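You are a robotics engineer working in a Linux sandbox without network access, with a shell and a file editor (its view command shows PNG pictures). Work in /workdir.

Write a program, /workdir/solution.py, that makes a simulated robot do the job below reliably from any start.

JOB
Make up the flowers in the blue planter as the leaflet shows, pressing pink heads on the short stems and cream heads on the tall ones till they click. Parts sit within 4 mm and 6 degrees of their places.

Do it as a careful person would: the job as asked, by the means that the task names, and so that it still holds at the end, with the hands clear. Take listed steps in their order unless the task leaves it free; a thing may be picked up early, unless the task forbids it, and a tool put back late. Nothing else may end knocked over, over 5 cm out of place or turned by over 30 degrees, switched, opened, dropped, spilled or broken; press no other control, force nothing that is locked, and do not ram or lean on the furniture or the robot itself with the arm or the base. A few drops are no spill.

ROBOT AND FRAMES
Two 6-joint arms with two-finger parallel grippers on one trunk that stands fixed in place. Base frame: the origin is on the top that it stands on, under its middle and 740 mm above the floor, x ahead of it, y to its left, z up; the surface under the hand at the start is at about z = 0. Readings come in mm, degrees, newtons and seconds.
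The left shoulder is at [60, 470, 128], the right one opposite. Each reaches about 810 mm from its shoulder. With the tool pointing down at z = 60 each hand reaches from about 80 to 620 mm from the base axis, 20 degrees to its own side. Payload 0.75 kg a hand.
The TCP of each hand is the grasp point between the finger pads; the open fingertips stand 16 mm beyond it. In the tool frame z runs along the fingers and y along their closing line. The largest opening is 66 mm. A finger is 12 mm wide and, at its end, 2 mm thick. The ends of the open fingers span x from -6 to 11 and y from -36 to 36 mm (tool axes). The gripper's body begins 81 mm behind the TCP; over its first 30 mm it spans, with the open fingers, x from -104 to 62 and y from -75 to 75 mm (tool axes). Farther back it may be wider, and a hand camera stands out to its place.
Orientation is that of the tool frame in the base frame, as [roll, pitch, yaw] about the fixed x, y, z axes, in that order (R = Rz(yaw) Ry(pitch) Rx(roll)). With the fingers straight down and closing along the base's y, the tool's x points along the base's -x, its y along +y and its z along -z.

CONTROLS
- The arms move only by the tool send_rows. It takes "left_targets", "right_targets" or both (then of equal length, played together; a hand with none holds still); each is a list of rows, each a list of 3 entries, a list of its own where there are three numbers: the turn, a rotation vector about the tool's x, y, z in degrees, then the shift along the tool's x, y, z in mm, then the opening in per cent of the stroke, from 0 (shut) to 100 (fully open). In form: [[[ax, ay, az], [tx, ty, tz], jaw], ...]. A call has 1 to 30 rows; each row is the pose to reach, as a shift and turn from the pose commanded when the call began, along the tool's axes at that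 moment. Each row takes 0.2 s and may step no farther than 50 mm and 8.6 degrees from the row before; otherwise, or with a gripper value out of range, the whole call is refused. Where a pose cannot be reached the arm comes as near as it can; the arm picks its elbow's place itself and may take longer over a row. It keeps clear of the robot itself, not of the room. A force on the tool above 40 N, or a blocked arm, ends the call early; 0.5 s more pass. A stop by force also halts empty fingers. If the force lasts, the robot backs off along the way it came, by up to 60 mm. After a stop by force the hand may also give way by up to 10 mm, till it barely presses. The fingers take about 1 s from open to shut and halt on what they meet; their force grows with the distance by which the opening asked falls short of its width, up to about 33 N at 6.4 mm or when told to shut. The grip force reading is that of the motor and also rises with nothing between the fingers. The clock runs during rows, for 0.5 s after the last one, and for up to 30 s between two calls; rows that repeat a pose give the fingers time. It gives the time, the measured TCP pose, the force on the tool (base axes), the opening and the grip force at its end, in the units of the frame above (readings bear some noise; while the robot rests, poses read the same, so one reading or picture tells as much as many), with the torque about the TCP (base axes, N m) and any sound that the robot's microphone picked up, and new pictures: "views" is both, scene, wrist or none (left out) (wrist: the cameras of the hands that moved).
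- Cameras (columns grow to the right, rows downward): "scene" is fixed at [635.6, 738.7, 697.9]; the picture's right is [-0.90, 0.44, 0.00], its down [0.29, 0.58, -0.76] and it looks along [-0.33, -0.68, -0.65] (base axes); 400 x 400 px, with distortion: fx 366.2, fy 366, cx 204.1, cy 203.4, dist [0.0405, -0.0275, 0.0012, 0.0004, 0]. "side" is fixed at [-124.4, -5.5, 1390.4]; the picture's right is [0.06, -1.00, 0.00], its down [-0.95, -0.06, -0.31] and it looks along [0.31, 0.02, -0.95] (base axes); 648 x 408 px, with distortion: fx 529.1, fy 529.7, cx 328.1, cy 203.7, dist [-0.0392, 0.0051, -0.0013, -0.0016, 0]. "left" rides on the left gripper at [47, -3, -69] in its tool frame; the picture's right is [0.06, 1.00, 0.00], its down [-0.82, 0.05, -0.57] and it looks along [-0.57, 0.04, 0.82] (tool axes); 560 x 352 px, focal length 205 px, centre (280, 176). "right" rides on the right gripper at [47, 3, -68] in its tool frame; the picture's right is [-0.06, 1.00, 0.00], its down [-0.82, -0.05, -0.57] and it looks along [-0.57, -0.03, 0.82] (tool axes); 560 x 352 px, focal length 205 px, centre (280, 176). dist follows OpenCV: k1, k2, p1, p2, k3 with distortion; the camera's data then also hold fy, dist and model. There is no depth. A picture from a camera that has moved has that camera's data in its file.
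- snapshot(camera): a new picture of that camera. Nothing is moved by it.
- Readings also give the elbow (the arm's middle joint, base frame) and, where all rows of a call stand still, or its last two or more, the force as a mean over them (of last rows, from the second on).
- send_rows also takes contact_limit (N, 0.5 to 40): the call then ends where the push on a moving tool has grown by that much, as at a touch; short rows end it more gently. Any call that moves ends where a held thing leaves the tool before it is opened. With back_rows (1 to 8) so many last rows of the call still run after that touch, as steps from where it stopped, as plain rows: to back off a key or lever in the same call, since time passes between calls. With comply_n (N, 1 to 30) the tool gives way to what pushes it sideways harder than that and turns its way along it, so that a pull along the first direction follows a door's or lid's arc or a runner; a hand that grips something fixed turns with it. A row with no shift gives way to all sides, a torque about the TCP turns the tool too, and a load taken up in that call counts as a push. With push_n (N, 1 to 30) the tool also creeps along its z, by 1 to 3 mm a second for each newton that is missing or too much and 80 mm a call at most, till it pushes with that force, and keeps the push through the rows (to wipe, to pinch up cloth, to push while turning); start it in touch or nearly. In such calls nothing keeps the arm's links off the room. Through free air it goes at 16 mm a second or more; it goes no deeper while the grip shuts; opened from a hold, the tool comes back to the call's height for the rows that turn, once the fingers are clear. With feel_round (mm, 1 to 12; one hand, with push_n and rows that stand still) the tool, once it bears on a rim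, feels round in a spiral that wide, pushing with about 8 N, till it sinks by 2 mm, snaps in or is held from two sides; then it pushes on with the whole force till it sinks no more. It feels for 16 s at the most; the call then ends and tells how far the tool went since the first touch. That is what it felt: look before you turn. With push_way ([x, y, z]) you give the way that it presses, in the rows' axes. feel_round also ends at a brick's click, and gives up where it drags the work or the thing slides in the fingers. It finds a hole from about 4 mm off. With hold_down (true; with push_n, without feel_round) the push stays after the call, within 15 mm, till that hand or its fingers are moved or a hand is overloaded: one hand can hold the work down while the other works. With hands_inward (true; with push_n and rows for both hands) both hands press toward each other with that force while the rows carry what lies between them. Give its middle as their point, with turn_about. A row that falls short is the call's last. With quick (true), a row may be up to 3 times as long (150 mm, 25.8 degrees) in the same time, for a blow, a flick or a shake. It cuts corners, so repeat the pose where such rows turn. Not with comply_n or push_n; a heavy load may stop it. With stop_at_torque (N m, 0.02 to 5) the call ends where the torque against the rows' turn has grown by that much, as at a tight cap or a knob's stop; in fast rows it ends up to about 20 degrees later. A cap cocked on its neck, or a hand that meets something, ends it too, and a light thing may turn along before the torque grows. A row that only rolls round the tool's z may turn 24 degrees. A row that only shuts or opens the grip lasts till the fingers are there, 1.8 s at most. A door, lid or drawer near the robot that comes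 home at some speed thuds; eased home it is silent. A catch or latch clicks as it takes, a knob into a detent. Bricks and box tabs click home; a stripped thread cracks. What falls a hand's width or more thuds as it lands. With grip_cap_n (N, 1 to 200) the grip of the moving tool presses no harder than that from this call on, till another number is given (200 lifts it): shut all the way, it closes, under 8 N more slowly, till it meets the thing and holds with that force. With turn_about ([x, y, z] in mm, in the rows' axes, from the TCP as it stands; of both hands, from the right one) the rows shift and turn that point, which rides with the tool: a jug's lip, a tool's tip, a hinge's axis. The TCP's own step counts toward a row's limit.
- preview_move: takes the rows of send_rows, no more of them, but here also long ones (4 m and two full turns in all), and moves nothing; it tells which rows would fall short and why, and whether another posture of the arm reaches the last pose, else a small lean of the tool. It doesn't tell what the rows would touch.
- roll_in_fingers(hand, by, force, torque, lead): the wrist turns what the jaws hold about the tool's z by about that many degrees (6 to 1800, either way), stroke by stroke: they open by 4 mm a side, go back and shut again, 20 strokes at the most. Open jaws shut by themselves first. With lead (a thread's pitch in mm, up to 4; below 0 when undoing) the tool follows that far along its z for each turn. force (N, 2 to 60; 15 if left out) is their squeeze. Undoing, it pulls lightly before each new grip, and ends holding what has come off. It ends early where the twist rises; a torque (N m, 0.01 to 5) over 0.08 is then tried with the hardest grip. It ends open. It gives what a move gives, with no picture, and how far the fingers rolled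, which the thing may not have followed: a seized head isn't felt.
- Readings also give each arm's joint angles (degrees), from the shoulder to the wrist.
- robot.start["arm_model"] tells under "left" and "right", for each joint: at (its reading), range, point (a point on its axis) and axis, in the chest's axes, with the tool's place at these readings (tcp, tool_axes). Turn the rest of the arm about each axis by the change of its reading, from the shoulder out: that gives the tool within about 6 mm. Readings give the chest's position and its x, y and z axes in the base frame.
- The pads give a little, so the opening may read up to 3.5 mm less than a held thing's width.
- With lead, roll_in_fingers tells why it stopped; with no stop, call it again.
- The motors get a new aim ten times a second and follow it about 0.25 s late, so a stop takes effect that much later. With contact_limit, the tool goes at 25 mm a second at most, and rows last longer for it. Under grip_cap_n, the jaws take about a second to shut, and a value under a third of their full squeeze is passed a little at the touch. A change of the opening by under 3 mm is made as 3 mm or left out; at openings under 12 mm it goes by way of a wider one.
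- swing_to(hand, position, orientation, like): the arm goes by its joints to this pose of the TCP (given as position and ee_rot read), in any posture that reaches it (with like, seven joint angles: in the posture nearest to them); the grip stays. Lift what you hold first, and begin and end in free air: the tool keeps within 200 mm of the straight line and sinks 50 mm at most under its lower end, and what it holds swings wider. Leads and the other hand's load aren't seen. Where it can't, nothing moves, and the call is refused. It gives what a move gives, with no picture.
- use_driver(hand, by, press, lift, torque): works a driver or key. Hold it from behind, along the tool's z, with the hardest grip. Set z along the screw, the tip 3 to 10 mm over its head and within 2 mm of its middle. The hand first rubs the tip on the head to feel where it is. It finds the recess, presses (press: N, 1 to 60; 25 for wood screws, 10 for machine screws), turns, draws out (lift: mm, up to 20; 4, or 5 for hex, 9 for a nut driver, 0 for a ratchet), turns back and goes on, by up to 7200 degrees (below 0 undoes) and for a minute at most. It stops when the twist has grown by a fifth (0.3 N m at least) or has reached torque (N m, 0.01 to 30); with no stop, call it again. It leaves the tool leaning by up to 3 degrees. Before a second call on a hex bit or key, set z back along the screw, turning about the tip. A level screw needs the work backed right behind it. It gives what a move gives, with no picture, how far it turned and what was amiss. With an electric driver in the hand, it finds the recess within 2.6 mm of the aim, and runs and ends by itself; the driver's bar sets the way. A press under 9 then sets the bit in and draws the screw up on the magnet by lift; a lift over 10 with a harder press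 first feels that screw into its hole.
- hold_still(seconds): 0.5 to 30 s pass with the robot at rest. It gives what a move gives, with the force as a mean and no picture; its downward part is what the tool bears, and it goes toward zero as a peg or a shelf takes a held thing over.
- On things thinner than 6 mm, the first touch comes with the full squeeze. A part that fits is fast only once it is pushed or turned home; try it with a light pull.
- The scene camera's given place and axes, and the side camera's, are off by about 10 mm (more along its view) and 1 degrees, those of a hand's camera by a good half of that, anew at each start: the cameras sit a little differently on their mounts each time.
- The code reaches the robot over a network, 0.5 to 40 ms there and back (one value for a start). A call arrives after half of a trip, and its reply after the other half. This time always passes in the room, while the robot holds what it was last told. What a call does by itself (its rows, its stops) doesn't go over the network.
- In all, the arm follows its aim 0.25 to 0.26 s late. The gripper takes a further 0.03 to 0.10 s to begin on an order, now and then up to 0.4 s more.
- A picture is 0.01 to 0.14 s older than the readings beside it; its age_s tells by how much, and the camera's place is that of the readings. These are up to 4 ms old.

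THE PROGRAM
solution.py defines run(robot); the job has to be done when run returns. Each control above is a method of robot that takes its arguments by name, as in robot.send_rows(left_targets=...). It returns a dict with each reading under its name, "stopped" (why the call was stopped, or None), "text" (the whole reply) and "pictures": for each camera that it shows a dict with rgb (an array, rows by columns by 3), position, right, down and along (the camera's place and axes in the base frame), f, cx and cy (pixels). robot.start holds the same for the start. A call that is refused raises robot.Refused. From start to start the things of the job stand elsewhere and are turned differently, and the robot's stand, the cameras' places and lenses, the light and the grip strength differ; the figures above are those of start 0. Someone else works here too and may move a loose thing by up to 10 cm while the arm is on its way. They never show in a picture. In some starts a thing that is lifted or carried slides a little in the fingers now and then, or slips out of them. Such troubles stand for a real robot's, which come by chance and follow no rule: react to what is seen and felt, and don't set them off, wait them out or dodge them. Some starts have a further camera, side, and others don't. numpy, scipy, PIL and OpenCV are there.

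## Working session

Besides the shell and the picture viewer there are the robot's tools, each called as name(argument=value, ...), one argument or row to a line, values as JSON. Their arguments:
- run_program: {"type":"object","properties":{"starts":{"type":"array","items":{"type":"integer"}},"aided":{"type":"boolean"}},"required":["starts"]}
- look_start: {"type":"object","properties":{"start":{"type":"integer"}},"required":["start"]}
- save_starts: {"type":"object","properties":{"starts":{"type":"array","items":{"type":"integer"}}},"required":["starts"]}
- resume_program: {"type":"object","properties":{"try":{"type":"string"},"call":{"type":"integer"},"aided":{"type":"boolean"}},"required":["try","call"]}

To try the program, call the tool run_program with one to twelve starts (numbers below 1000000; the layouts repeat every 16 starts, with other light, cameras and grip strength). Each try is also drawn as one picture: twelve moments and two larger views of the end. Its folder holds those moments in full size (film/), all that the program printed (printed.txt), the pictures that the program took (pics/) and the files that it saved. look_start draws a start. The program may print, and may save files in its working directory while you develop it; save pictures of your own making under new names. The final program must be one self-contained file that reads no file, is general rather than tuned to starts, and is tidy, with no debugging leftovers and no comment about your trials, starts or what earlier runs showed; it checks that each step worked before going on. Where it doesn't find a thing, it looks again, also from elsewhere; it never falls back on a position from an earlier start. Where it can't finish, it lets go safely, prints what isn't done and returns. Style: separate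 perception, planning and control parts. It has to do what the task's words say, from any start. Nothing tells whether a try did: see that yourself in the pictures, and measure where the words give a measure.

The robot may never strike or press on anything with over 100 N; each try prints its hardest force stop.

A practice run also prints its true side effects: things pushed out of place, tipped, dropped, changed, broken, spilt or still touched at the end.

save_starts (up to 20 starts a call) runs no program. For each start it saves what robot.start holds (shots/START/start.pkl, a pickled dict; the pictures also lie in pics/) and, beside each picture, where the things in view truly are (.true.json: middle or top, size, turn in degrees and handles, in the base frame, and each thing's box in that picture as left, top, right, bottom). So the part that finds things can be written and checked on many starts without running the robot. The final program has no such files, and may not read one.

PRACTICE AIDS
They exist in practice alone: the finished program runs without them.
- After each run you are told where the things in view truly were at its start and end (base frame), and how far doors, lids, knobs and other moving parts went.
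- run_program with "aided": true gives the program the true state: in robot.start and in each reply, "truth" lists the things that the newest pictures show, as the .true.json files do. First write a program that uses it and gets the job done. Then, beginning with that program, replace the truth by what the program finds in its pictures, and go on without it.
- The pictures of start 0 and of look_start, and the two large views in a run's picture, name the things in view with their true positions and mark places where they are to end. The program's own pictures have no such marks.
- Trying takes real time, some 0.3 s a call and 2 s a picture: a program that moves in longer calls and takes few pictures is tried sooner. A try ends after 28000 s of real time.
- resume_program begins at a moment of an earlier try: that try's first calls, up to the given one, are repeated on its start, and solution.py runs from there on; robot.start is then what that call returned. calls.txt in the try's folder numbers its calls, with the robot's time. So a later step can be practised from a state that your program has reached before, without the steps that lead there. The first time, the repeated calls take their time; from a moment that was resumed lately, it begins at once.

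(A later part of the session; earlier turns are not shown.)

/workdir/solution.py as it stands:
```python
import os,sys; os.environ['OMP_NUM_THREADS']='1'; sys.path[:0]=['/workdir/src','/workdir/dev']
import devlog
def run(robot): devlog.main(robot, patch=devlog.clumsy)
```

View /workdir/v/a.png

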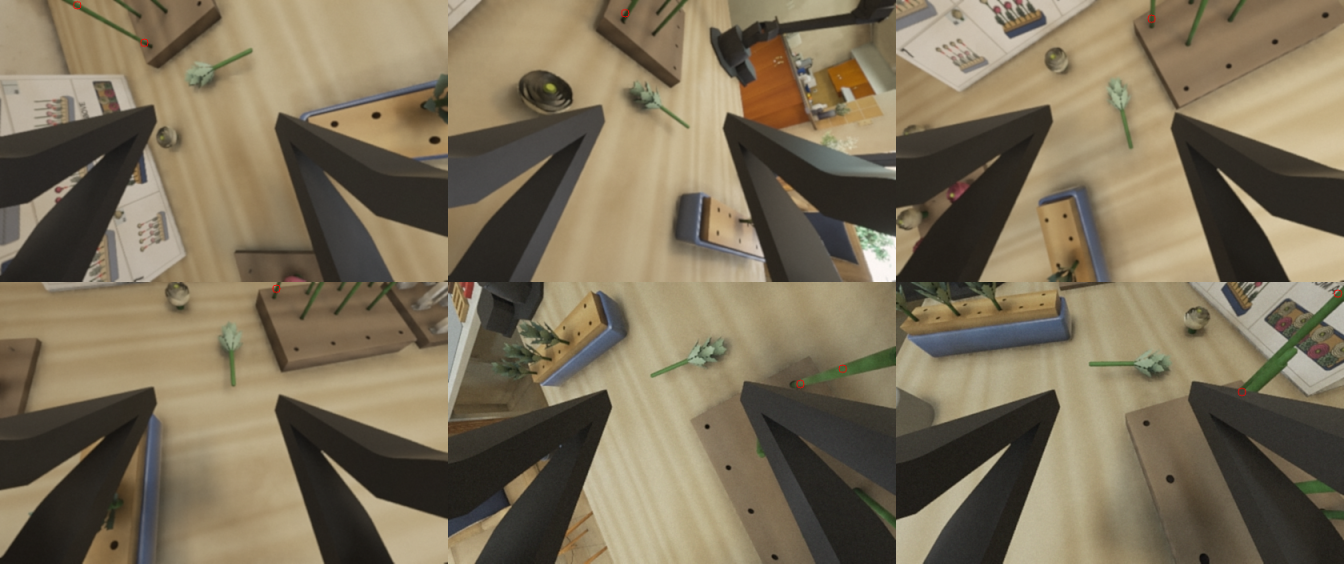

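```bash
cd /workdir/runs && grep -E "SETBACK|CRASH|STEP tall|PICK tall|HOLD tall|found|closed|stopped|heard|gauge|handover " 041_start5022/out.txt | awk '$1>780 && $1<1130' | cut -c1-210 | head -70; echo; grep -E "SETBACK|PICK|found|confirm" 041_start5023/out.txt | awk '$1>120 && $1<400' | cut -c1-230 | head -50
```

```text
795 closed 41.4 33.1 [-0.8 -0.1 28.3] [ 0.25  0.   -0.97]
801 gauge [0.81 109 0.99] [1 62 0.97]
804 gauge [0.88 107 0.99] [1 61 0.97]
807 gauge [0.93 80 0.99] [1 48 0.95]
815 gauge [0.94 77 0.99] [1 47 0.95]
831    ! send_rows {'heard': 'snap'}
835 STEP tall stem 7 t=1441 cpu=114 mb=435
835 PICK tall stem [ 410. -100.   92.] left 0.9 1.2  
848 closed 5.5 32.8 [123.7  -0.  107.4] [-0.76  0.   -0.66]
849 HOLD tall stem left 0.3  
852 gauge [1 138 0.97] [0.88 82 0.94]
856 gauge [1 107 0.9] [0.71 175 0.66]
859 gauge [0.93 20 0.86] [0.81 71 0.82]
881 STEP tall stem 8 t=1514 cpu=119 mb=435
881 PICK tall stem [ 412. -297.   95.] right 0.1 1.2  
895 closed 5.7 32.4 [126.8   0.  104.2] [-0.77 -0.   -0.63]
896 HOLD tall stem right 1.1  
901 gauge [0.92 151 0.93] [0.86 134 0.9]
902 SETBACK the tall stem has slipped in the fingers
902 HOLD tall stem right 1.2  
906 gauge None [0.69 96 0.77]
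908 gauge [1 57 0.92] [0.83 58 0.8]
913 gauge None [0.63 153 0.58]
915 gauge [0.83 117 0.97] [0.54 133 0.5]
916 SETBACK the tall stem has slipped in the fingers
916 HOLD tall stem right 4.1  
920 gauge [0.94 164 0.93] [0.86 129 0.9]
921 SETBACK the tall stem has slipped in the fingers
921 HOLD tall stem right 4.1  
925 gauge None [0.9 132 0.94]
927 gauge None [0.68 157 0.62]
929 gauge [1 57 0.92] [0.84 58 0.8]
930 SETBACK the tall stem has slipped in the fingers
930 HOLD tall stem right 13 handover relay
937 handover 0.84 99 [ 2.5 -2.9 -3.2] [-0.2 -3.9  0.1]
939 handover 0.88 112 [-0.01 -0.14  0.01] [ 0.09 -0.12 -0.05]
944 closed 5.7 33 [64.6  0.   6. ] [-1.   -0.    0.08]
948 HOLD tall stem left 4.8  
953 gauge [0.9 75 0.96] [0.9 174 0.92]
954 SETBACK the tall stem has slipped in the fingers
954 HOLD tall stem left 6.3 handover 
959 handover 1 116 [-0.5 -0.5 -1.2] [-0.   1.2 -0.1]
961 handover 0.97 123 [-0.08  0.46 -0.09] [-0.06 -0.41 -0.2 ]
962 SETBACK (injected) missed handover
968 closed 0 26.1 [-141.1    0.   115.6] [ 0.91 -0.   -0.42]
970 SETBACK the fingers did not shut on the tall stem
970 HOLD tall stem left 7  relay
982 PICK tall stem [ 412. -232.   95.] right 0.1 1.6  
995 closed 5.5 32.9 [-139.9   -0.    71.4] [ 0.9   0.   -0.43]
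996 HOLD tall stem right 1.5  
1002 gauge None [0.8 137 0.87]
1004 gauge [0.93 80 0.89] [0.58 156 0.51]
1009 gauge [0.92 82 0.88] [0.78 48 0.72]
1039 STEP tall stem 9 t=1839 cpu=149 mb=435
1039 PICK tall stem [ 411. -166.   93.] right 0.1 0.9  
1051 closed 5.5 33.2 [125.4   0.  105.2] [-0.77 -0.   -0.63]
1052 HOLD tall stem right 0.8  
1055 gauge [1 158 0.96] [0.8 120 0.87]
1060 gauge [0.96 122 0.95] [0.76 178 0.69]
1083 STEP tall stem 10 t=1896 cpu=152 mb=435
1083 PICK tall stem [380.  91.   5.] left 3.6 4.4  
1097 closed 4.2 32.7 [-140.8   -0.    79.6] [ 0.91  0.   -0.42]
1098    ! send_rows {'stopped': 'stopped in row 3 (left hand): the held thing left the tool; the commanded pose is now the measured one'}
1102 SETBACK the tall stem is not in the fingers
1120 found [[planter [240. 117.  25.] [0. 0. 1.]] [tall stem [390.  90.   7.] [0.01 1.   0.01]]]
1120 PICK tall stem [390.  90.   7.] left 2.9 5.3  

126 PICK sprig [ 605. -303.   27.] right 0.8 1.3  
130 confirm sprig 1 54 [ 0.52 -0.52  0.43] [ 0.5 -1.3 -0. ]
133 confirm sprig 1 57 [-0.87 -0.33 -0.  ] [ 0.06 -0.11 -0.  ]
135 confirm sprig 1 50 [-0.12 -0.08  0.39] [ 0.11 -0.51  0.  ]
167 PICK sprig [ 531. -169.   27.] right 1.5 7.6 handover 
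171 confirm sprig 1 25 [ 0.9  1.5 -0.7] [-1.2 -1.9 -0. ]
174 confirm sprig 1 16 [ 0.03  0.09 -0.59] [ 0.14 -0.14  0.  ]
176 confirm sprig 0 0 [0. 0. 0.] [0. 0. 0.]
178 SETBACK the sprig is not where it was
198 found [[short stem [ 407. -218.   73.] [-0.  0.  1.]] [tall stem [ 465. -254.   96.] [ 0.02 -0.03  1.  ]] [tall stem [ 464. -122.   96.] [ 0.03 -0.03  1.  ]] [sprig [ 531. -169.   27.] [-0.11  0.99 -0.12]] [sprig [538. -92.  2
198 PICK sprig [538. -92.  27.] left 7.1 8.1  
200 confirm sprig 1 26 [0.37 0.06 0.32] [ 0.1 -1.2  0. ]
203 confirm sprig 0.96 5 [-0.19  0.   -0.05] [-0.    0.34  0.  ]
205 confirm sprig 0 0 [0. 0. 0.] [0. 0. 0.]
207 SETBACK the sprig is not where it was
225 found [[pink head [454.  59.  20.] [0. 0. 1.]] [tall stem [ 465. -254.   96.] [ 0.02 -0.03  1.  ]] [tall stem [ 465. -122.   96.] [ 0.02 -0.03  1.  ]] [sprig [ 531. -169.   26.] [-0.12  0.99 -0.12]] [sprig [540. -85.  26.] [-0
225 PICK sprig [540. -85.  26.] left 7.4 8.5  
227 confirm sprig 0.97 31 [ 0.21 -0.21  0.07] [ 0.31  0.11 -0.  ]
230 confirm sprig 0.92 9 [0.11 0.07 0.03] [ 0.29 -0.15  0.  ]
232 confirm sprig 0 0 [0. 0. 0.] [0. 0. 0.]
234 SETBACK the sprig is not where it was
254 found [[tall stem [ 465. -254.   96.] [ 0.02 -0.03  1.  ]] [tall stem [ 464. -122.   95.] [ 0.03 -0.03  1.  ]] [sprig [ 531. -169.   26.] [-0.11  0.99 -0.11]] [sprig [538. -81.  26.] [-0.85  0.52 -0.11]] [short stem [ 407. -15
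254 PICK sprig [538. -81.  26.] left 8.1 9.1  
256 confirm sprig 0.98 27 [ 0.09 -0.16  0.16] [ 0.46 -0.51 -0.  ]
259 confirm sprig 0.82 8 [0.   0.26 0.12] [ 0.59 -0.01 -0.  ]
261 confirm sprig 0 0 [0. 0. 0.] [0. 0. 0.]
263 SETBACK the sprig is not where it was
281 found [[tall stem [ 465. -254.   96.] [ 0.02 -0.03  1.  ]] [tall stem [ 465. -188.   95.] [ 0.03 -0.03  1.  ]] [tall stem [ 465. -122.   95.] [ 0.03 -0.03  1.  ]] [sprig [ 531. -169.   26.] [-0.12  0.99 -0.12]] [sprig [538. -8
281 PICK sprig [ 531. -169.   26.] right 2.9 8.9 handover 
283 confirm sprig 1 82 [ 0.03  0.33 -0.79] [ 0.3   0.18 -0.  ]
286 confirm sprig 1 99 [-0.3   0.2  -0.78] [-0.   1.2 -0. ]
288 confirm sprig 1 105 [-0.   0.  -1.3] [ 0.11  0.76 -0.  ]
294 SETBACK (injected) lay down sprig
307 PICK sprig [382.  -1.  29.] right 0.9 1.3  
310 confirm sprig 0.19 58 [-0.2  4.4  0. ] [0.14 0.02 0.  ]
310 SETBACK the sprig is not where it was
328 found [[sprig [538. -82.  26.] [-0.84  0.53 -0.12]] [short stem [ 407. -152.   73.] [-0.01 -0.    1.  ]] [sprig [375.  -8.  27.] [-0.82  0.56 -0.12]] [tall stem [ 465. -122.   95.] [ 0.03 -0.03  1.  ]] [pink head [454.  60.  2
328 PICK sprig [375.  -8.  27.] right 0.6 1.3  
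330 confirm sprig 1 110 [0.8 1.5 0.7] [-0.57 -0.79  0.  ]
333 confirm sprig 1 149 [-0.3   0.4   0.48] [0.17 0.11 0.  ]
335 confirm sprig 1 88 [-0.72  0.47  0.43] [0.08 0.23 0.  ]
369 PICK sprig [538. -82.  26.] left 5.2 5.9  
372 confirm sprig 0.99 26 [-0.29 -0.25 -0.  ] [ 0.    0.15 -0.  ]
375 confirm sprig 0.86 5 [-0.25  0.09 -0.06] [ 0.2   0.47 -0.  ]
377 confirm sprig 0 0 [0. 0. 0.] [0. 0. 0.]
379 SETBACK the sprig is not where it was
399 found [[tall stem [ 465. -254.   96.] [ 0.02 -0.03  1.  ]] [tall stem [ 464. -122.   95.] [ 0.03 -0.03  1.  ]] [sprig [537. -83.  27.] [-0.82  0.55 -0.12]] [short stem [ 407. -152.   71.] [-0. -0.  1.]] [tall stem [ 465. -188.
399 PICK sprig [ 305. -256.   27.] right 4.1 9.7 handover 
```

```bash
cd /workdir && cp bak/final_v2.py solution.py && wc -l src/*.py && cat dev/build.py && cat dev/ed.py
```

```text
   297 src/a_geom.py
   130 src/b_parts.py
   171 src/c_calib.py
   197 src/d_fit.py
   385 src/e_find.py
   204 src/f_room.py
   437 src/g_plan.py
   223 src/h_arm.py
   179 src/i_rig.py
   380 src/j_skills.py
   274 src/k_job.py
  2877 total
"""build.py [dev|final]: writes solution.py (dev stub or the self-contained program)"""
import sys,glob,re
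mode=sys.argv[1] if len(sys.argv)>1 else 'final'
if mode=='dev':
    extra=sys.argv[2] if len(sys.argv)>2 else ''
    open('/workdir/solution.py','w').write("import os,sys; os.environ['OMP_NUM_THREADS']='1'; sys.path[:0]=['/workdir/src','/workdir/dev']\nimport devlog\ndef run(robot): devlog.main(robot"+(', '+extra if extra else '')+")\n")
else:
    parts=[]
    for f in sorted(glob.glob('/workdir/src/[a-z]_*.py')):
        L=[l for l in open(f).read().split('\n') if not re.match(r'from [a-z]_\w+ import \*',l) and not l.endswith('# dev')]
        parts.append('\n'.join(L).strip('\n'))
    head=open('/workdir/src/header.txt').read()
    out=head+'\n\n\n'.join(parts)+'\n'
    open('/workdir/final.py','w').write(out)
    if mode=='final': open('/workdir/solution.py','w').write(out)
    print(len(out.split('\n')),'lines; longest',max(map(len,out.split('\n'))))
def sub(f,*pairs):
    f='/workdir/src/'+f; s=open(f).read()
    for a,b in zip(pairs[::2],pairs[1::2]):
        assert a in s,(f,a[:70]); s=s.replace(a,b)
    open(f,'w').write(s)
def cut(f,a,b,new=''):
    f='/workdir/src/'+f; s=open(f).read(); i=s.index(a); j=s.index(b,i) if b else len(s)
    open(f,'w').write(s[:i]+new+s[j:])
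```

```bash
cd /workdir && cat src/f_room.py
```

```text
from e_find import *
# ======================================================================================
# Perception: what else is in the room
# ======================================================================================

WORK_LOW, WORK_HIGH = np.array([-60.0, -600, 0]), np.array([800.0, 830, 200])
CELL = 5.0
PLAN = lattice([-300, -950, 0], [950, 950, 0], CELL)[:, :, 0]
CLUTTER_HEIGHT, SAFE_HEIGHT = 35.0, 270.0


class Footprint:
    """All that lies over some cells of the plan, up to a height."""

    def __init__(self, cells, height):
        outside, inside = ndimage.distance_transform_edt(~cells), ndimage.distance_transform_edt(cells)
        self.apart = CELL * (outside - inside + cells - 0.5)
        self.low, self.high = np.full(3, -np.inf), np.array([np.inf, np.inf, height])

    def distance(self, points):
        cell = np.clip((points[:, :2] - PLAN[0, 0, :2]) / CELL + 0.5, 0, np.array(self.apart.shape) - 1).astype(int)
        out = np.c_[self.apart[cell[:, 0], cell[:, 1]], points[:, 2] - self.high[2]]
        return norm(np.maximum(out, 0)) + np.minimum(out.max(-1), 0)


def cells_round(points, margin):
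    """The cells of the plan within a margin of the points' convex hull."""
    mask = np.ones(PLAN.shape[:2], np.uint8)
    corners = np.round((points[:, :2] - PLAN[0, 0, :2]) / CELL).astype(np.int32)
    cv2.fillConvexPoly(mask, cv2.convexHull(np.ascontiguousarray(corners[:, ::-1])), 0)
    return cv2.distanceTransform(mask, cv2.DIST_L2, 5) * CELL <= margin


def bare_table(views):
    """The cells of the plan that look like the table in most pictures."""
    seen = []
    for view in views:
        pixels = view.project(PLAN)[0]
        tint = sample(cv2.GaussianBlur(np.dstack(tints(view)), (0, 0), 1), pixels) / np.float32([0.2, 0.045, 0.09])
        seen.append(np.where(sample(open_mask(view), pixels)[..., None] > 0, tint, np.inf).astype(np.float16))
        view.cache.pop('tints')
    seen = np.sort(seen, 0)
    count = np.isfinite(seen).sum(0, keepdims=True)
    usual = np.nan_to_num(np.take_along_axis(seen, count // 2 * (count > 1), 0)[0].astype(float), posinf=99)
    x, y = (PLAN[..., 0] - 300) / 500, PLAN[..., 1] / 850
    terms = np.stack([x ** i * y ** j for i in range(4) for j in range(4 - i)], -1)
    core = np.hypot(x, y) < 0.6
    bare = core & (norm(usual) < 1.3)
    for _ in range(6):
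        shading = terms @ np.linalg.lstsq(terms[bare], usual[bare], rcond=None)[0]
        labels = ndimage.label(ndimage.binary_opening(norm(usual - shading) < 1, np.ones((3, 3))))[0]
        bare = np.isin(labels, labels[core & (labels > 0)])
    return bare


def feature_cloud(views):
    """Points in space for all features that two pictures agree on."""
    points = []
    for a, b in itertools.combinations(views, 2):
        pairs = match(a, b)
        rays = np.stack([a.rays(features(a)[0][pairs[:, 0]]), b.rays(features(b)[0][pairs[:, 1]])], 1)
        eyes = np.broadcast_to([a.eye, b.eye], rays.shape)
        met = meet(eyes, rays)
        sharp = (rays[:, 0] * rays[:, 1]).sum(1) < np.cos(8 * DEG)
        points.append(met[sharp & (norm(unit(met[:, None] - eyes) - rays).max(1) < 0.003)])
    return np.vstack(points)


def largest_cluster(points, gap):
    near = cKDTree(points).query_pairs(gap, output_type='ndarray')
    labels = connected_components(coo_matrix((np.ones(len(near)), near.T), (len(points),) * 2))[1]
    return labels == np.bincount(labels).argmax()


def find_sheets(cloud):
    """Solids for the printed sheets that stand on the table, each folded like a tent."""
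    points = np.unique(np.round(cloud[(cloud[:, 2] > 60) & (cloud[:, 2] < 400)] / 5), axis=0) * 5
    chance, sheets = np.random.default_rng(0), []
    while len(points) > 40:
        first = chance.integers(len(points), size=400)
        near = cKDTree(points).query(points[first], 40)[1]
        a, b, c = points[first], points[near[:, 25]], points[near[:, 39]]
        normals = unit(np.cross(b - a, c - a))
        on_plane = (np.abs(normals @ points.T - (normals * a).sum(1)[:, None]) < 6) & (norm(normals) > 0.5)[:, None]
        members = np.flatnonzero(on_plane[on_plane.sum(1).argmax()])
        for _ in range(3):
            members = members[largest_cluster(points[members], 50)]
            middle = points[members].mean(0)
            normal = np.linalg.svd(points[members] - middle, full_matrices=False)[2][-1]
            face, members = points[members], np.flatnonzero(np.abs((points - middle) @ normal) < 6)
        if len(face) < 40:
            break
        level = unit(np.cross(UP, normal))
        axes = np.c_[level, np.cross(normal, level), normal]
        local = (face - middle) @ axes
        low, high = local.min(0) * [1, 1, 0.5] - [20, 100, 0], local.max(0) * [1, 1, 0.5] + [20, 20, 0]
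        front = pose(middle + axes @ (low + high) / 2, axes)
        ridge = pose(middle + high[1] * axes[:, 1] + (low + high)[0] / 2 * level)
        back = ridge @ pose(rotation=axis_turn(2, np.pi)) @ inverse(ridge) @ front
        sheets += [Solid(frame, (high - low) / 2) for frame in (front, back)]
        points = points[clearance(sheets, points, 30) > 25]
    return sheets


def find_rack(stems, was):
    """The frame of the rack in which upright stems stand, as near as may be to where it was; None if unclear."""
    feet = np.array([stem.at(25) * [1, 1, 0] for stem in stems])
    best, best_score = None, min(len(stems), 6) - 0.5 if was is not None else 5.5
    for a, b in itertools.combinations(range(len(stems)), 2):
        for hole_a, hole_b in itertools.product(RACK_HOLES[stems[a].kind], RACK_HOLES[stems[b].kind]):
            axes = axis_turn(2, bearing(feet[b] - feet[a]) - bearing(hole_b - hole_a))
            frame = pose((feet[a] + feet[b] - axes @ (hole_a + hole_b)) / 2, axes)
            misses = np.array([norm(carry(frame, RACK_HOLES[stem.kind]) - foot).min()
                               for stem, foot in zip(stems, feet)])
            score = (misses < 6).sum() - np.minimum(misses, 6).mean() / 100
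            if was is not None:
                score -= np.dot(pose_gap(frame, was), [1e-3, 0.1])
            if score > best_score:
                best, best_score = frame, score
    return best


class Room:
    """The parts, and everything else that the arms have to keep clear of."""

    # The robot's own post, which leans back, with its foot and its head, and the plates under the arms.
    TRUNK = [Solid(pose([-78, 0, 310], axis_turn(1, -18 * DEG)), [0, 0, 270], 26),
             Solid(pose([0, 0, 20]), [0, 0, 35], 47), Solid(pose([-125, 0, 650]), [45, 20, 50], 30),
             *(Solid(pose(shoulder(hand) * [1, 1, 0]), [78, 78, 8], 14) for hand in SIDE)]

    def __init__(self, views):
        self.things, self.rack, self.clutter, self.unknown = [], None, None, None
        self.sheets = find_sheets(feature_cloud(views))
        self.covered = ndimage.binary_opening(~bare_table(views), np.ones((7, 7)))

    def may_hold_part(self, points):
        return (clearance(self.sheets, points, 20) > 12) & (norm(points[:, :2]) > 50)

    def mark_out(self):
        """Tells the parts from the clutter, and the work area round them from the unknown beyond it."""
        racked = [thing for thing in self.things if 'stem' in thing.kind and thing.axis[2] > 0.9 and not thing.fitted]
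        rack = find_rack(racked, self.rack)
        if rack is not None:
            self.rack = rack
            self.covered &= ~cells_round(carry(rack, RACK_SIZE * lattice([-0.5] * 3, [0.5] * 3, 1).reshape(-1, 3)), 20)
        for thing in self.things:
            if thing not in racked:
                self.covered &= ~cells_round(thing.corners, 15)
        self.covered = ndimage.binary_opening(self.covered, np.ones((6, 6)))
        if racked and rack is None:
            self.covered |= cells_round(np.array([thing.at(0) for thing in racked]), 28)
        corners = np.vstack([thing.corners for thing in self.things] + [[shoulder(hand) for hand in SIDE]])
        known = cells_round(corners, 190) & (PLAN[..., 0] < max(corners[:, 0].max() + 35, 620)) | (PLAN[..., 0] < 300)
        self.clutter, self.unknown = Footprint(self.covered, CLUTTER_HEIGHT), Footprint(~known, SAFE_HEIGHT)

    def solids(self, skip=()):
        """Everything but the table and the clutter."""
        rack = [] if self.rack is None else [Solid(shifted(self.rack, RACK_SIZE * UP / 2), RACK_SIZE / 2)]
        return (self.TRUNK + self.sheets + rack + [self.unknown]
                + [solid for thing in self.things if thing not in skip for solid in thing.solids()])

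    def of_kind(self, kind):
        return [thing for thing in self.things if thing.kind == kind]

    def arrangement(self):
        """The planter and all that has been fitted into it."""
        return [thing for thing in self.things if thing.fitted or thing.kind == 'planter']

    def move_arrangement(self, thing, frame):
        """Moves the whole arrangement so that one of its parts gets this frame."""
        change = frame @ np.linalg.inv(thing.frame)
        for member in self.arrangement():
            member.frame = change @ member.frame

    def take_in(self, views, low, high, in_hand=()):
        """Finds anew the loose parts whose middles lie in a box of space; in_hand names the kinds that are held."""
        def inside(thing):
            return np.all((thing.middle[:2] > low[:2]) & (thing.middle[:2] < high[:2]))

        evidence = Evidence(views)
        seated = any(block.fitted for block in self.of_kind('block'))
        for kind in ('block',) if seated else ('planter', 'block'):
            known = self.of_kind(kind)
            if kind in in_hand or known and not inside(known[0]):
                continue
            found = find_box(evidence, kind, low - 150, high + 150, seated)
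            if found and known and known[0] in self.arrangement():
                self.move_arrangement(known[0], laid_level(found.frame, known[0].frame))
            elif found or kind == 'block' and not seated:
                self.things = [thing for thing in self.things if thing not in known] + [found] * bool(found)
        self.things = [thing for thing in self.things
                       if thing.fitted or thing.kind in ('planter', 'block') or not inside(thing)]
        for thing in self.things:
            if thing.kind not in ('planter', 'block'):
                evidence.explain(thing)
        for found in find_small_parts(evidence, low, high, self.may_hold_part):
            if not any(found.same_as(thing) for thing in self.things):
                self.things.append(found)


def laid_level(frame, like):
    """The frame, level and at the height of another, and turned half round if that is more like it."""
    angle = bearing(like[:3, 0]) + wrap(bearing(frame[:3, 0]) - bearing(like[:3, 0]), np.pi)
    return pose([*frame[:2, 3], like[2, 3]], axis_turn(2, angle))
```

```bash
cd /workdir && cat src/e_find.py
```

```text
from d_fit import *
# ======================================================================================
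# Perception: finding the parts
# ======================================================================================

LEAST_AGREEMENT = 0.35


def open_mask(view):
    """One where neither the fingers nor an arm are in the camera's way, else zero."""
    mask = clear_mask(view).astype(np.uint8)
    for hand, model in view.models.items():
        centres, radii = model.balls(view.joints[hand], view.openings[hand])
        first = HAND_BALLS if hand == view.hand else 0
        for pixel, depth, radius in zip(*view.project(centres[first:]), radii[first:]):
            if depth > radius and np.abs(pixel).max() < 2000:
                size = 1.1 * radius * view.focal / depth * np.sqrt(norm(view.local_rays(pixel)))
                cv2.circle(mask, pixel.astype(int), int(size + 2), 0, -1)
    return mask


class Evidence:
    """Tells for points in space by how many pictures a colour is borne out there, less those that deny it."""

    NEUTRAL, SCALE = 70, 200.0

    def __init__(self, views):
        self.views, self.maps = views, {}
        for view in views:
            mask = open_mask(view)
            for colour in ('stalk', 'leaf', 'pink', 'cream', 'oak', 'blue'):
                amount = (self.SCALE * COLOURS[colour](*tints(view))).astype(np.uint8)
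                self.maps.setdefault(colour, []).append(np.where(mask, amount, np.uint8(self.NEUTRAL)))
            view.cache.pop('tints')

    def support(self, colour, points, slack=0, shown=None):
        """slack widens the colour by so many pixels; shown(eye) tells which points a camera can see."""
        flat = np.zeros(((points.size // 1500 + 1) * 500, 3), np.float32)
        flat[:points.size // 3] = points.reshape(-1, 3)
        total = np.zeros(points.shape[:-1], np.float32)
        for view, image in zip(self.views, self.maps[colour]):
            if slack:
                image = cv2.dilate(image, np.ones((2 * slack + 1, 2 * slack + 1), np.uint8))
            x, y, depth = cv2.split(cv2.transform(flat.reshape(-1, 500, 3), inverse(view.camera)[:3]))
            scale = np.float32(view.focal) / np.maximum(depth, np.float32(1e-3))
            amount = cv2.remap(image, x * scale + np.float32(view.centre[0]), y * scale + np.float32(view.centre[1]),
                               cv2.INTER_LINEAR, borderValue=self.NEUTRAL)
            vote = (amount - np.float32(self.NEUTRAL)) * np.minimum(scale * 2.3, 1) ** 2 * (depth > 40)
            total += vote.ravel()[:total.size].reshape(total.shape) * (1 if shown is None else shown(view.eye))
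        return total / self.SCALE

    def peaks(self, colour, low, high, least):
        """Points of a 3 mm lattice with at least this support."""
        coarse = lattice(low, high, 9.0).reshape(-1, 3)
        coarse = coarse[self.support(colour, coarse, 4) > least]
        fine = (coarse[:, None] + lattice([-3] * 3, [3] * 3, 3.0).reshape(-1, 3)).reshape(-1, 3)
        return fine[self.support(colour, fine) > least]

    def explain(self, thing):
        """Makes the pixels that a known thing covers count neither for nor against anything else."""
        for k, view in enumerate(self.views):
            for piece in SHAPES[thing.kind]:
                pixels, depth = view.project(carry(thing.frame, piece.corners))
                if depth.min() > 20:
                    hull = cv2.convexHull(pixels.astype(np.float32)).round().astype(np.int32)
                    for images in self.maps.values():
                        cv2.fillConvexPoly(images[k], hull, self.NEUTRAL)
                        cv2.polylines(images[k], [hull], True, self.NEUTRAL, 4)


def fit_thing(thing, views, reach, slack=1.0, screens=(), shapes=SHAPES):
    """Fits a loose thing to the views that see it best; slack scales how far it may be off."""
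    def closeness(view):
        pixel, depth = view.project(thing.middle)
        return (depth > 30) * sample(clear_mask(view), pixel[None, None])[0, 0] / norm(view.eye - thing.middle)

    spread = {'planter': [4, 4, 1, 0.2, 0.2, 2], 'block': [4, 4, 2, 1, 1, 2]}.get(thing.kind, [3, 3, 3, 4, 4, 0.1])
    above = -np.inf
    if thing.kind == 'planter':
        above = thing.at(35)[2]
    elif 'stem' in thing.kind and thing.axis[2] > 0.95:
        above = thing.at(55)[2]
    best = sorted(views, key=closeness, reverse=True)[:10]
    return Fit(shapes[thing.kind], thing.frame, best, slack * np.array(spread),
               (0, 0, LENGTH[thing.kind] / 2), thing.frame[:3, :3], above=above, screens=screens).run(reach)


def narrowing(stem, end, view, screens):
    """By how much (mm) a stem looks thinner at one end than a little farther along; NaN if that isn't seen."""
    way = np.sign(LENGTH[stem.kind] / 2 - end)
    rod = lathe([(end, STEM_RADIUS), (end + 26 * way, STEM_RADIUS)], 'green')
    for _, points, pixels, normals in outline(view, stem.frame, [rod], screens=screens, spacing=0.7):
        pixel_size = view.project(stem.at(end))[1] / view.focal
        miss, clearness = find_edges(view, 'green', pixels, normals, max(1.8 / pixel_size, 1.5))
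        along = way * (carry(inverse(stem.frame), points)[:, 2] - end)
        side = (points - stem.at(end)) @ unit(np.cross(stem.axis, view.eye - stem.at(end))) / STEM_RADIUS
        strips = [miss[(np.abs(along - middle) < half) & (sign * side > 0.9) & (clearness > 0.5)]
                  for middle, half in ((18, 5), (5, 3)) for sign in (1, -1)]
        if min(map(len, strips)) > 3 and abs(unit(view.eye - stem.at(end)) @ stem.axis) < 0.8:
            return pixel_size * np.array([np.median(strip) for strip in strips]) @ [1, 1, -1, -1]
    return np.nan


def refit_thing(thing, view, reach, screens):
    """Fits a loose thing to a picture from near by; a head or a lying stem may turn out to be another way round."""
    best = fit_thing(thing, [view], reach, 1.0, screens, RAISED_SHAPES)
    if 'stem' in thing.kind and thing.axis[2] < 0.95:
        stem, length = Thing(thing.kind, best.frame), LENGTH[thing.kind]
        foot, top = (narrowing(stem, end, view, screens) - (STEM_RADIUS - PEG_RADIUS) for end in (0, length))
        log('ends', foot, top)  # dev
        if np.nansum([foot, -top]) > 0.4:
            best.frame = upright_frame(stem.at(length), -stem.axis)
    if 'head' in thing.kind and best.evenness < 0.8:
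        bowl, least = carry(best.frame, BOWL_HEIGHT * UP), max(best.evenness + 0.12, 0.68)
        for axis in np.vstack([UP, -UP, sphere_directions(40)]):
            fit = fit_thing(Thing(thing.kind, upright_frame(bowl - BOWL_HEIGHT * axis, axis)), [view], 4, 1.5, screens,
                            RAISED_SHAPES)
            if fit.evenness > least:
                best, least = fit, fit.evenness
    return best


def best_fit(kind, frames, views, reach, slack):
    """The thing as it fits best, starting from each of the frames, and how well it does."""
    if not frames:
        return None, 0
    fit = max((fit_thing(Thing(kind, frame), views, reach, slack) for frame in frames), key=lambda f: f.agreement)
    return Thing(kind, fit.frame).settled(), fit.agreement


def box_frames(evidence, kind, low, high, foot, pitches):
    """Frames in which the planter or the block may stand at a level, going by the patch of its colour and size."""
    colour, size, level = ('blue', PLANTER_SIZE, 36) if kind == 'planter' else ('oak', BLOCK_SIZE, 46)
    spots = lattice([*low[:2], foot + level], [*high[:2], foot + level], 4.0)[:, :, 0]
    support = np.clip(evidence.support(colour, spots), -2, 2)
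    found = []
    for angle in np.arange(0, 180, 4) * DEG:
        local = np.abs(lattice([-160, -160, 0], [160, 160, 0], 4.0)[:, :, 0] @ axis_turn(2, angle))
        outside = (local - size / 2)[..., :2].max(2)
        kernel = (outside < 0) - 0.6 * ((outside > 8) & (outside < 24))
        score = cv2.filter2D(support, -1, kernel / (outside < 0).sum(), borderType=cv2.BORDER_CONSTANT)
        found.append((score.max(), angle, spots.reshape(-1, 3)[score.argmax()] - level * UP))
    score, angle, centre = max(found, key=lambda entry: entry[0])
    return [pose(centre + shift * heading(angle), axis_turn(2, angle + flip) @ axis_turn(1, pitch * DEG))
            for shift in (0, -14, 14, -28, 28) for flip in (0, np.pi)[:1 + (kind == 'block')] for pitch in pitches
            if score > 0.7]


def find_box(evidence, kind, low, high, seated):
    """The planter or the block, which unless seated may also rest on the planter's rim; None if there is none."""
    stands = [(PLANTER_FLOOR * seated, [0])]
    if kind == 'block' and not seated:
        stands += [(PLANTER_RIM, [0]), ((PLANTER_RIM + PLANTER_FLOOR) / 2, [-8, 8])]
    best, least = None, 0.25
    for stand in stands:
        frames = box_frames(evidence, kind, low, high, *stand) if least < 0.55 else []
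        thing, agreement = best_fit(kind, frames, evidence.views, 10, 1.5)
        log('box', kind, stand, agreement, thing and thing.middle)  # dev
        if agreement > least:
            best, least = thing, agreement
    return best


def trace_line(evidence, point):
    """The green line through a point: a point on it, its direction, and its two ends from there."""
    ways = sphere_directions(700)
    way = ways[evidence.support('stalk', point + ways[:, None] * np.arange(-6, 43, 4)[:, None]).sum(1).argmax()]
    along = np.arange(-201, 202, 3.0)
    for _ in range(3):
        across = lattice([-4, -4, 0], [4, 4, 0], 2.0).reshape(-1, 3) @ turn_between(UP, way).T
        spots = point + along[:, None, None] * way + across
        support = evidence.support('stalk', spots)
        summed = np.cumsum(support.max(1) - 0.3 * support[len(along) // 2].max())
        first, last = summed[:len(along) // 2].argmin() + 1, len(along) // 2 + summed[len(along) // 2:].argmax()
        spots, weight = spots[first:last + 1].reshape(-1, 3), np.maximum(support[first:last + 1].ravel(), 1e-3) ** 2
        ends = point + along[[first, last], None] * way
        if along[last] - along[first] < 30:
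            break
        middle = np.average(spots, 0, weight)
        way = np.linalg.eigh(np.cov(spots.T, aweights=weight))[1][:, 2]
        point = middle + (point - middle) @ way * way
    return point, way, np.sort((ends - point) @ way)


def name_rod(evidence, point, way, ends):
    """What a green line is: a sprig, a stem or (None) neither."""
    if ends[1] - ends[0] < 40:
        return None, 0
    along = np.arange(-250, 251, 2.0)
    ring = 9 * heading(np.arange(6) * np.pi / 3) @ turn_between(UP, way).T
    line = point + along[:, None] * way
    stalk, leaves = evidence.support('stalk', line), np.median(evidence.support('leaf', line[:, None] + ring), 1)
    sprigs = []
    for sign in (1, -1):
        for foot in along[np.abs(along - ends[int(sign < 0)]) < 40]:
            height = sign * (along - foot)
            leafy = leaves[(height > 80) & (height < 110)].mean()
            bare = stalk[(height > 0) & (height < BARE_STALK)].mean() - 0.3 * stalk[np.abs(height + 7) < 7].mean()
            sprigs.append((leafy + bare, leafy, upright_frame(point + foot * way, sign * way)))
    _, leafy, frame = max(sprigs, key=lambda entry: entry[0])
    if leafy > 0.3:
        return best_fit('sprig', [frame], evidence.views, 3, 1)
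    bottom, top = sorted(point + ends[:, None] * way, key=lambda end: end[2])
    way, length = unit(top - bottom), ends[1] - ends[0]
    between = (LENGTH['short stem'] + LENGTH['tall stem']) / 2
    if way[2] > 0.95 and top[2] > 120:
        kind = 'short stem' if top[2] - 7 < between else 'tall stem'
        return best_fit(kind, [upright_frame(top - LENGTH[kind] * way, way)], evidence.views, 4, 1)
    if length > 100:
        kind = 'short stem' if length < between else 'tall stem'
        frames = [upright_frame((top + bottom - sign * LENGTH[kind] * way) / 2, sign * way) for sign in (1, -1)]
        return best_fit(kind, frames, evidence.views, 4, 1)
    return None, 0


def name_head(evidence, point, heights):
    """The head that has the point on its axis at one of these heights; None if there is no bowl."""
    axes = np.vstack([UP, -UP, sphere_directions(150)])
    axes, feet = np.vstack([axes] * len(heights)), np.vstack([point - height * axes for height in heights])
    possible = (feet + 25 * axes)[:, 2] > 10
    if not possible.any():
        return None, 0
    axes, feet = axes[possible], feet[possible]
    centres = feet + 25 * axes
    green = (evidence.support('stalk', feet + 37 * axes, 1, lambda eye: (unit(eye - centres) * axes).sum(1) > 0.45)
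             + evidence.support('stalk', feet + 5 * axes, 0, lambda eye: (unit(eye - centres) * axes).sum(1) < 0.35))
    rings = np.array([15 * heading(np.arange(8) * np.pi / 4) @ turn_between(UP, axis).T for axis in axes])
    pink, cream = (evidence.support(colour, centres[:, None] + rings).mean(1) for colour in ('pink', 'cream'))
    kind, bowl = ('pink head', pink) if pink.max() > 0.5 * max(cream.max(), 1) else ('cream head', cream)
    score, frames = np.where(bowl > 0, green + bowl, -np.inf), []
    while len(frames) < 4 and score.max() > 0:
        best = score.argmax()
        frames.append(upright_frame(feet[best], axes[best]))
        score[(axes @ axes[best] > 0.9) & (norm(feet - feet[best]) < 20)] = -np.inf
    return best_fit(kind, frames, evidence.views, 4, 1.5)


def find_small_parts(evidence, low, high, allowed):
    """Sprigs, stems and heads in a box of space, the clearest first; allowed(points) rules places out."""
    things = []
    for colour, size, heights in (('stalk', 8, (36, 7)), ('pink', 25, (25,))):
        spots = evidence.peaks(colour, low, high, 0.9)
        spots = spots[allowed(spots) & ((colour == 'stalk') | (spots[:, 2] < 90))]
        for _ in range(40):
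            support = evidence.support(colour, spots)
            spots, support = spots[support > 0.9], support[support > 0.9]
            if not len(spots):
                break
            spot, thing, agreement = spots[support.argmax()], None, 0
            if colour == 'stalk':
                thing, agreement = name_rod(evidence, *trace_line(evidence, spot))
            if agreement < LEAST_AGREEMENT and spot[2] < 110:
                near = norm(spots - spot) < size
                thing, agreement = name_head(evidence, np.average(spots[near], 0, support[near] ** 4), heights)
            if agreement >= LEAST_AGREEMENT and not any(thing.same_as(other) for other in things):
                things.append(thing)
                evidence.explain(thing)
            spots = spots[norm(spots - spot) > 1.7 * size]
    return things


def between_pads(kind, frame):
    """A part's frame in the tool's, as shut fingers make it: centred and, unless it is round, squared up."""
    grip = carry(inverse(frame), GRIP_POINT) * UP
    if kind == 'block':
        square = turn_between(frame[:3, 1], EY * np.sign(frame[1, 1]))
    else:
        square = turn_between(frame[:3, 2], frame[:3, 2] * [1, 'head' in kind, 1])
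    return pose(carry(frame, grip) * [1, 0, 1], square @ frame[:3, :3]) @ pose(-grip)


# How a held part may have slipped, the likeliest first: how unlikely that is, its swivel between the fingers
# (degrees), and its slides along itself and toward the fingertips (mm).
SLIPS = sorted((abs(angle) / 300 + abs(slide) / 120 + out / 100, angle, slide, out) for angle, slide, out in
               itertools.product((0, -9, 9, -20, 20, -34, 34, -50, 50), (0, -5, 5, -11, 11, -19, 19), (0, 7)))


def find_held(held, hand, view, screens, by_foot):
    """Fits a held part, in its hand's tool frame, to the other hand's picture; None if that doesn't show it well.

    by_foot asks that the part's lower end be seen as well.
    """
    tool = view.models[hand].tool(view.joints[hand])
    need = by_foot * {'block': 0, 'head': 0.3}.get(family(held.kind), 0.65)
    spread, axes = [3, 3, 3, 1.5, 4, 1], np.eye(3)
    if 'head' in held.kind:
        # A bowl may sit askew in any way, but a picture only tells its turn about the line of sight.
        spread, axes = [3, 3, 3, 1.5, 1.5, 7], turn_between(UP, carry(inverse(tool), view.eye) - held.middle)
    best, best_score = None, 0.45
    for doubt, angle, slide, out in SLIPS:
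        frame = (pose(GRIP_POINT + out * UP, axis_turn(1, angle * DEG)) @ pose(-GRIP_POINT)
                 @ held.frame @ pose(slide * UP))
        fit = Fit(RAISED_SHAPES[held.kind], frame, [view], spread, carry(inverse(frame), GRIP_POINT) * UP, axes, tool,
                  screens=screens).run(5)
        score = fit.agreement * (1 - need * (1 - fit.end_seen(0))) * min(len(fit.hits) / 20, 1) - doubt
        if score > best_score:
            best, best_score = fit, score
        if best_score > max(0.65 - 2 * doubt, 0.5):
            break
    return best


def find_base(base, seat, view, screens):
    """Fits the part that another is to go into or onto, near the seat; None if the picture doesn't show it there."""
    if 'stem' not in base.kind:
        fit = Fit(SHAPES[base.kind], base.frame, [view], [3, 3, 3, 0.4, 0.4, 1], seat, screens=screens,
                  above=base.at(LENGTH[base.kind] - 9)[2]).run(6)
        return fit if fit.agreement > 0.5 else None
    for rise in (0, -4, 4):
        fit = Fit(SHAPES[base.kind], shifted(base.frame, rise * UP), [view], [3, 3, 3, 1, 1, 0.1], seat,
                  above=carry(base.frame, seat)[2] - 40, screens=screens).run(6)
        if fit.agreement > 0.5 and fit.end_seen(seat[2]) > 0.6:
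            return fit
    return None


def comes_along(stem, head, view, screens):
    """Whether a stem has come up with a head that was lifted: the gap is green, and the tip is not in its place."""
    top = LENGTH[stem.kind] * UP
    tip = carry(stem.frame, top)
    hanging = Fit(SHAPES[stem.kind], shifted(stem.frame, head.at(3) - tip), [view], [1.5, 1.5, 1, 0.1, 0.1, 0.1], top,
                  above=tip[2] + 2, screens=head.solids()).run(3)
    standing = find_base(stem, top, view, screens + head.solids())
    log('comes along?', hanging.agreement, len(hanging.hits), standing and standing.frame[2, 3] - stem.frame[2, 3], 'gap', (head.at(0) - tip)[2])  # dev
    return hanging.agreement > 0.5 and (standing is None or abs(standing.frame[2, 3] - stem.frame[2, 3]) > 2.5)


def shows_part(view, part, screens):
    """Whether a picture shows a part where it is believed to be; None if it shows too little of that place."""
    fit = Fit(RAISED_SHAPES[part.kind], part.frame, [view], [2.5, 2.5, 2.5, 1, 1, 1], screens=screens).run(5)
    log('shows', part.kind, round(fit.agreement, 2), len(fit.hits), fit.moved[:3])  # dev
    show('fitted', (view, fit.frame, fit))  # dev
    return None if len(fit.hits) < 8 else bool(fit.agreement > 0.4)


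class Gauge:
    """Where a held part's foot has to go, in its arm's own terms.

    Each picture shows both the foot and its seat, so that the errors of the camera's place cancel out;
    what the pictures tell across their lines of sight is put together.
    """

    def __init__(self, held, base, seat):
        self.part, self.base, self.seat = Thing(held.kind, held.frame), Thing(base.kind, base.frame), seat
        self.foot, self.goal, self.last = held.at(0), carry(base.frame, seat), None
        self.doubt = (3 + 0.025 * norm(self.foot)) ** 2 * np.eye(3)

    @property
    def spread(self):
        """How far the goal may be off sideways."""
        return np.sqrt(np.linalg.eigvalsh(self.doubt[:2, :2])[1])

    def add(self, eye, part, base):
        """Takes in the fits of the part and of its base to one picture."""
        tool = part.carrier
        foot, axes = carry(tool, self.foot), tool[:3, :3]
        if self.last is not None:
            self.doubt += (0.1 + 0.015 * norm(foot - self.last)) ** 2 * np.eye(3)
        across = upright_frame(foot, foot - eye)[:3, :2].T
        news = across @ (foot - (tool @ part.frame)[:3, 3] + carry(base.frame, self.seat) - self.goal)
        noise = axes @ part.doubt_at(np.zeros(3)) @ axes.T + base.doubt_at(self.seat)
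        noise = across @ noise @ across.T + np.diag([0.6, 0.15]) ** 2
        if news @ np.linalg.solve(across @ self.doubt @ across.T + noise, news) > 20:
            log('   surprise', news)  # dev
            self.doubt += 9 * np.eye(3)
        gain = self.doubt @ across.T @ np.linalg.inv(across @ self.doubt @ across.T + noise)
        self.goal, self.doubt, self.last = self.goal + gain @ news, self.doubt - gain @ across @ self.doubt, foot
        self.part.frame, self.base.frame = part.frame, base.frame
        log('   goal', self.goal, 'change', gain @ news, 'sd', self.spread, 'tilt', (tool @ part.frame)[:2, 2] / DEG)  # dev

    def depth(self, tool):
        """How far below its seat the foot is."""
        return self.goal[2] - carry(tool, self.foot)[2]

    def aside(self, tool):
        """How far beside its seat the foot is."""
        return (carry(tool, self.foot) - self.goal) * [1, 1, 0]

    def over_seat(self, tool, height):
        """The tool pose that holds the part upright so high over its seat; a block also lines up with its base."""
        axes = (tool @ self.part.frame)[:3, :3]
        change = turn_between(axes[:, 2], UP)
        if self.part.kind == 'block':
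            change = axis_turn(2, wrap(bearing(self.base.frame[:3, 0]) - bearing(change @ axes[:, 0]), np.pi)) @ change
        return pose(self.goal + height * UP, change @ tool[:3, :3]) @ pose(-self.foot)
```

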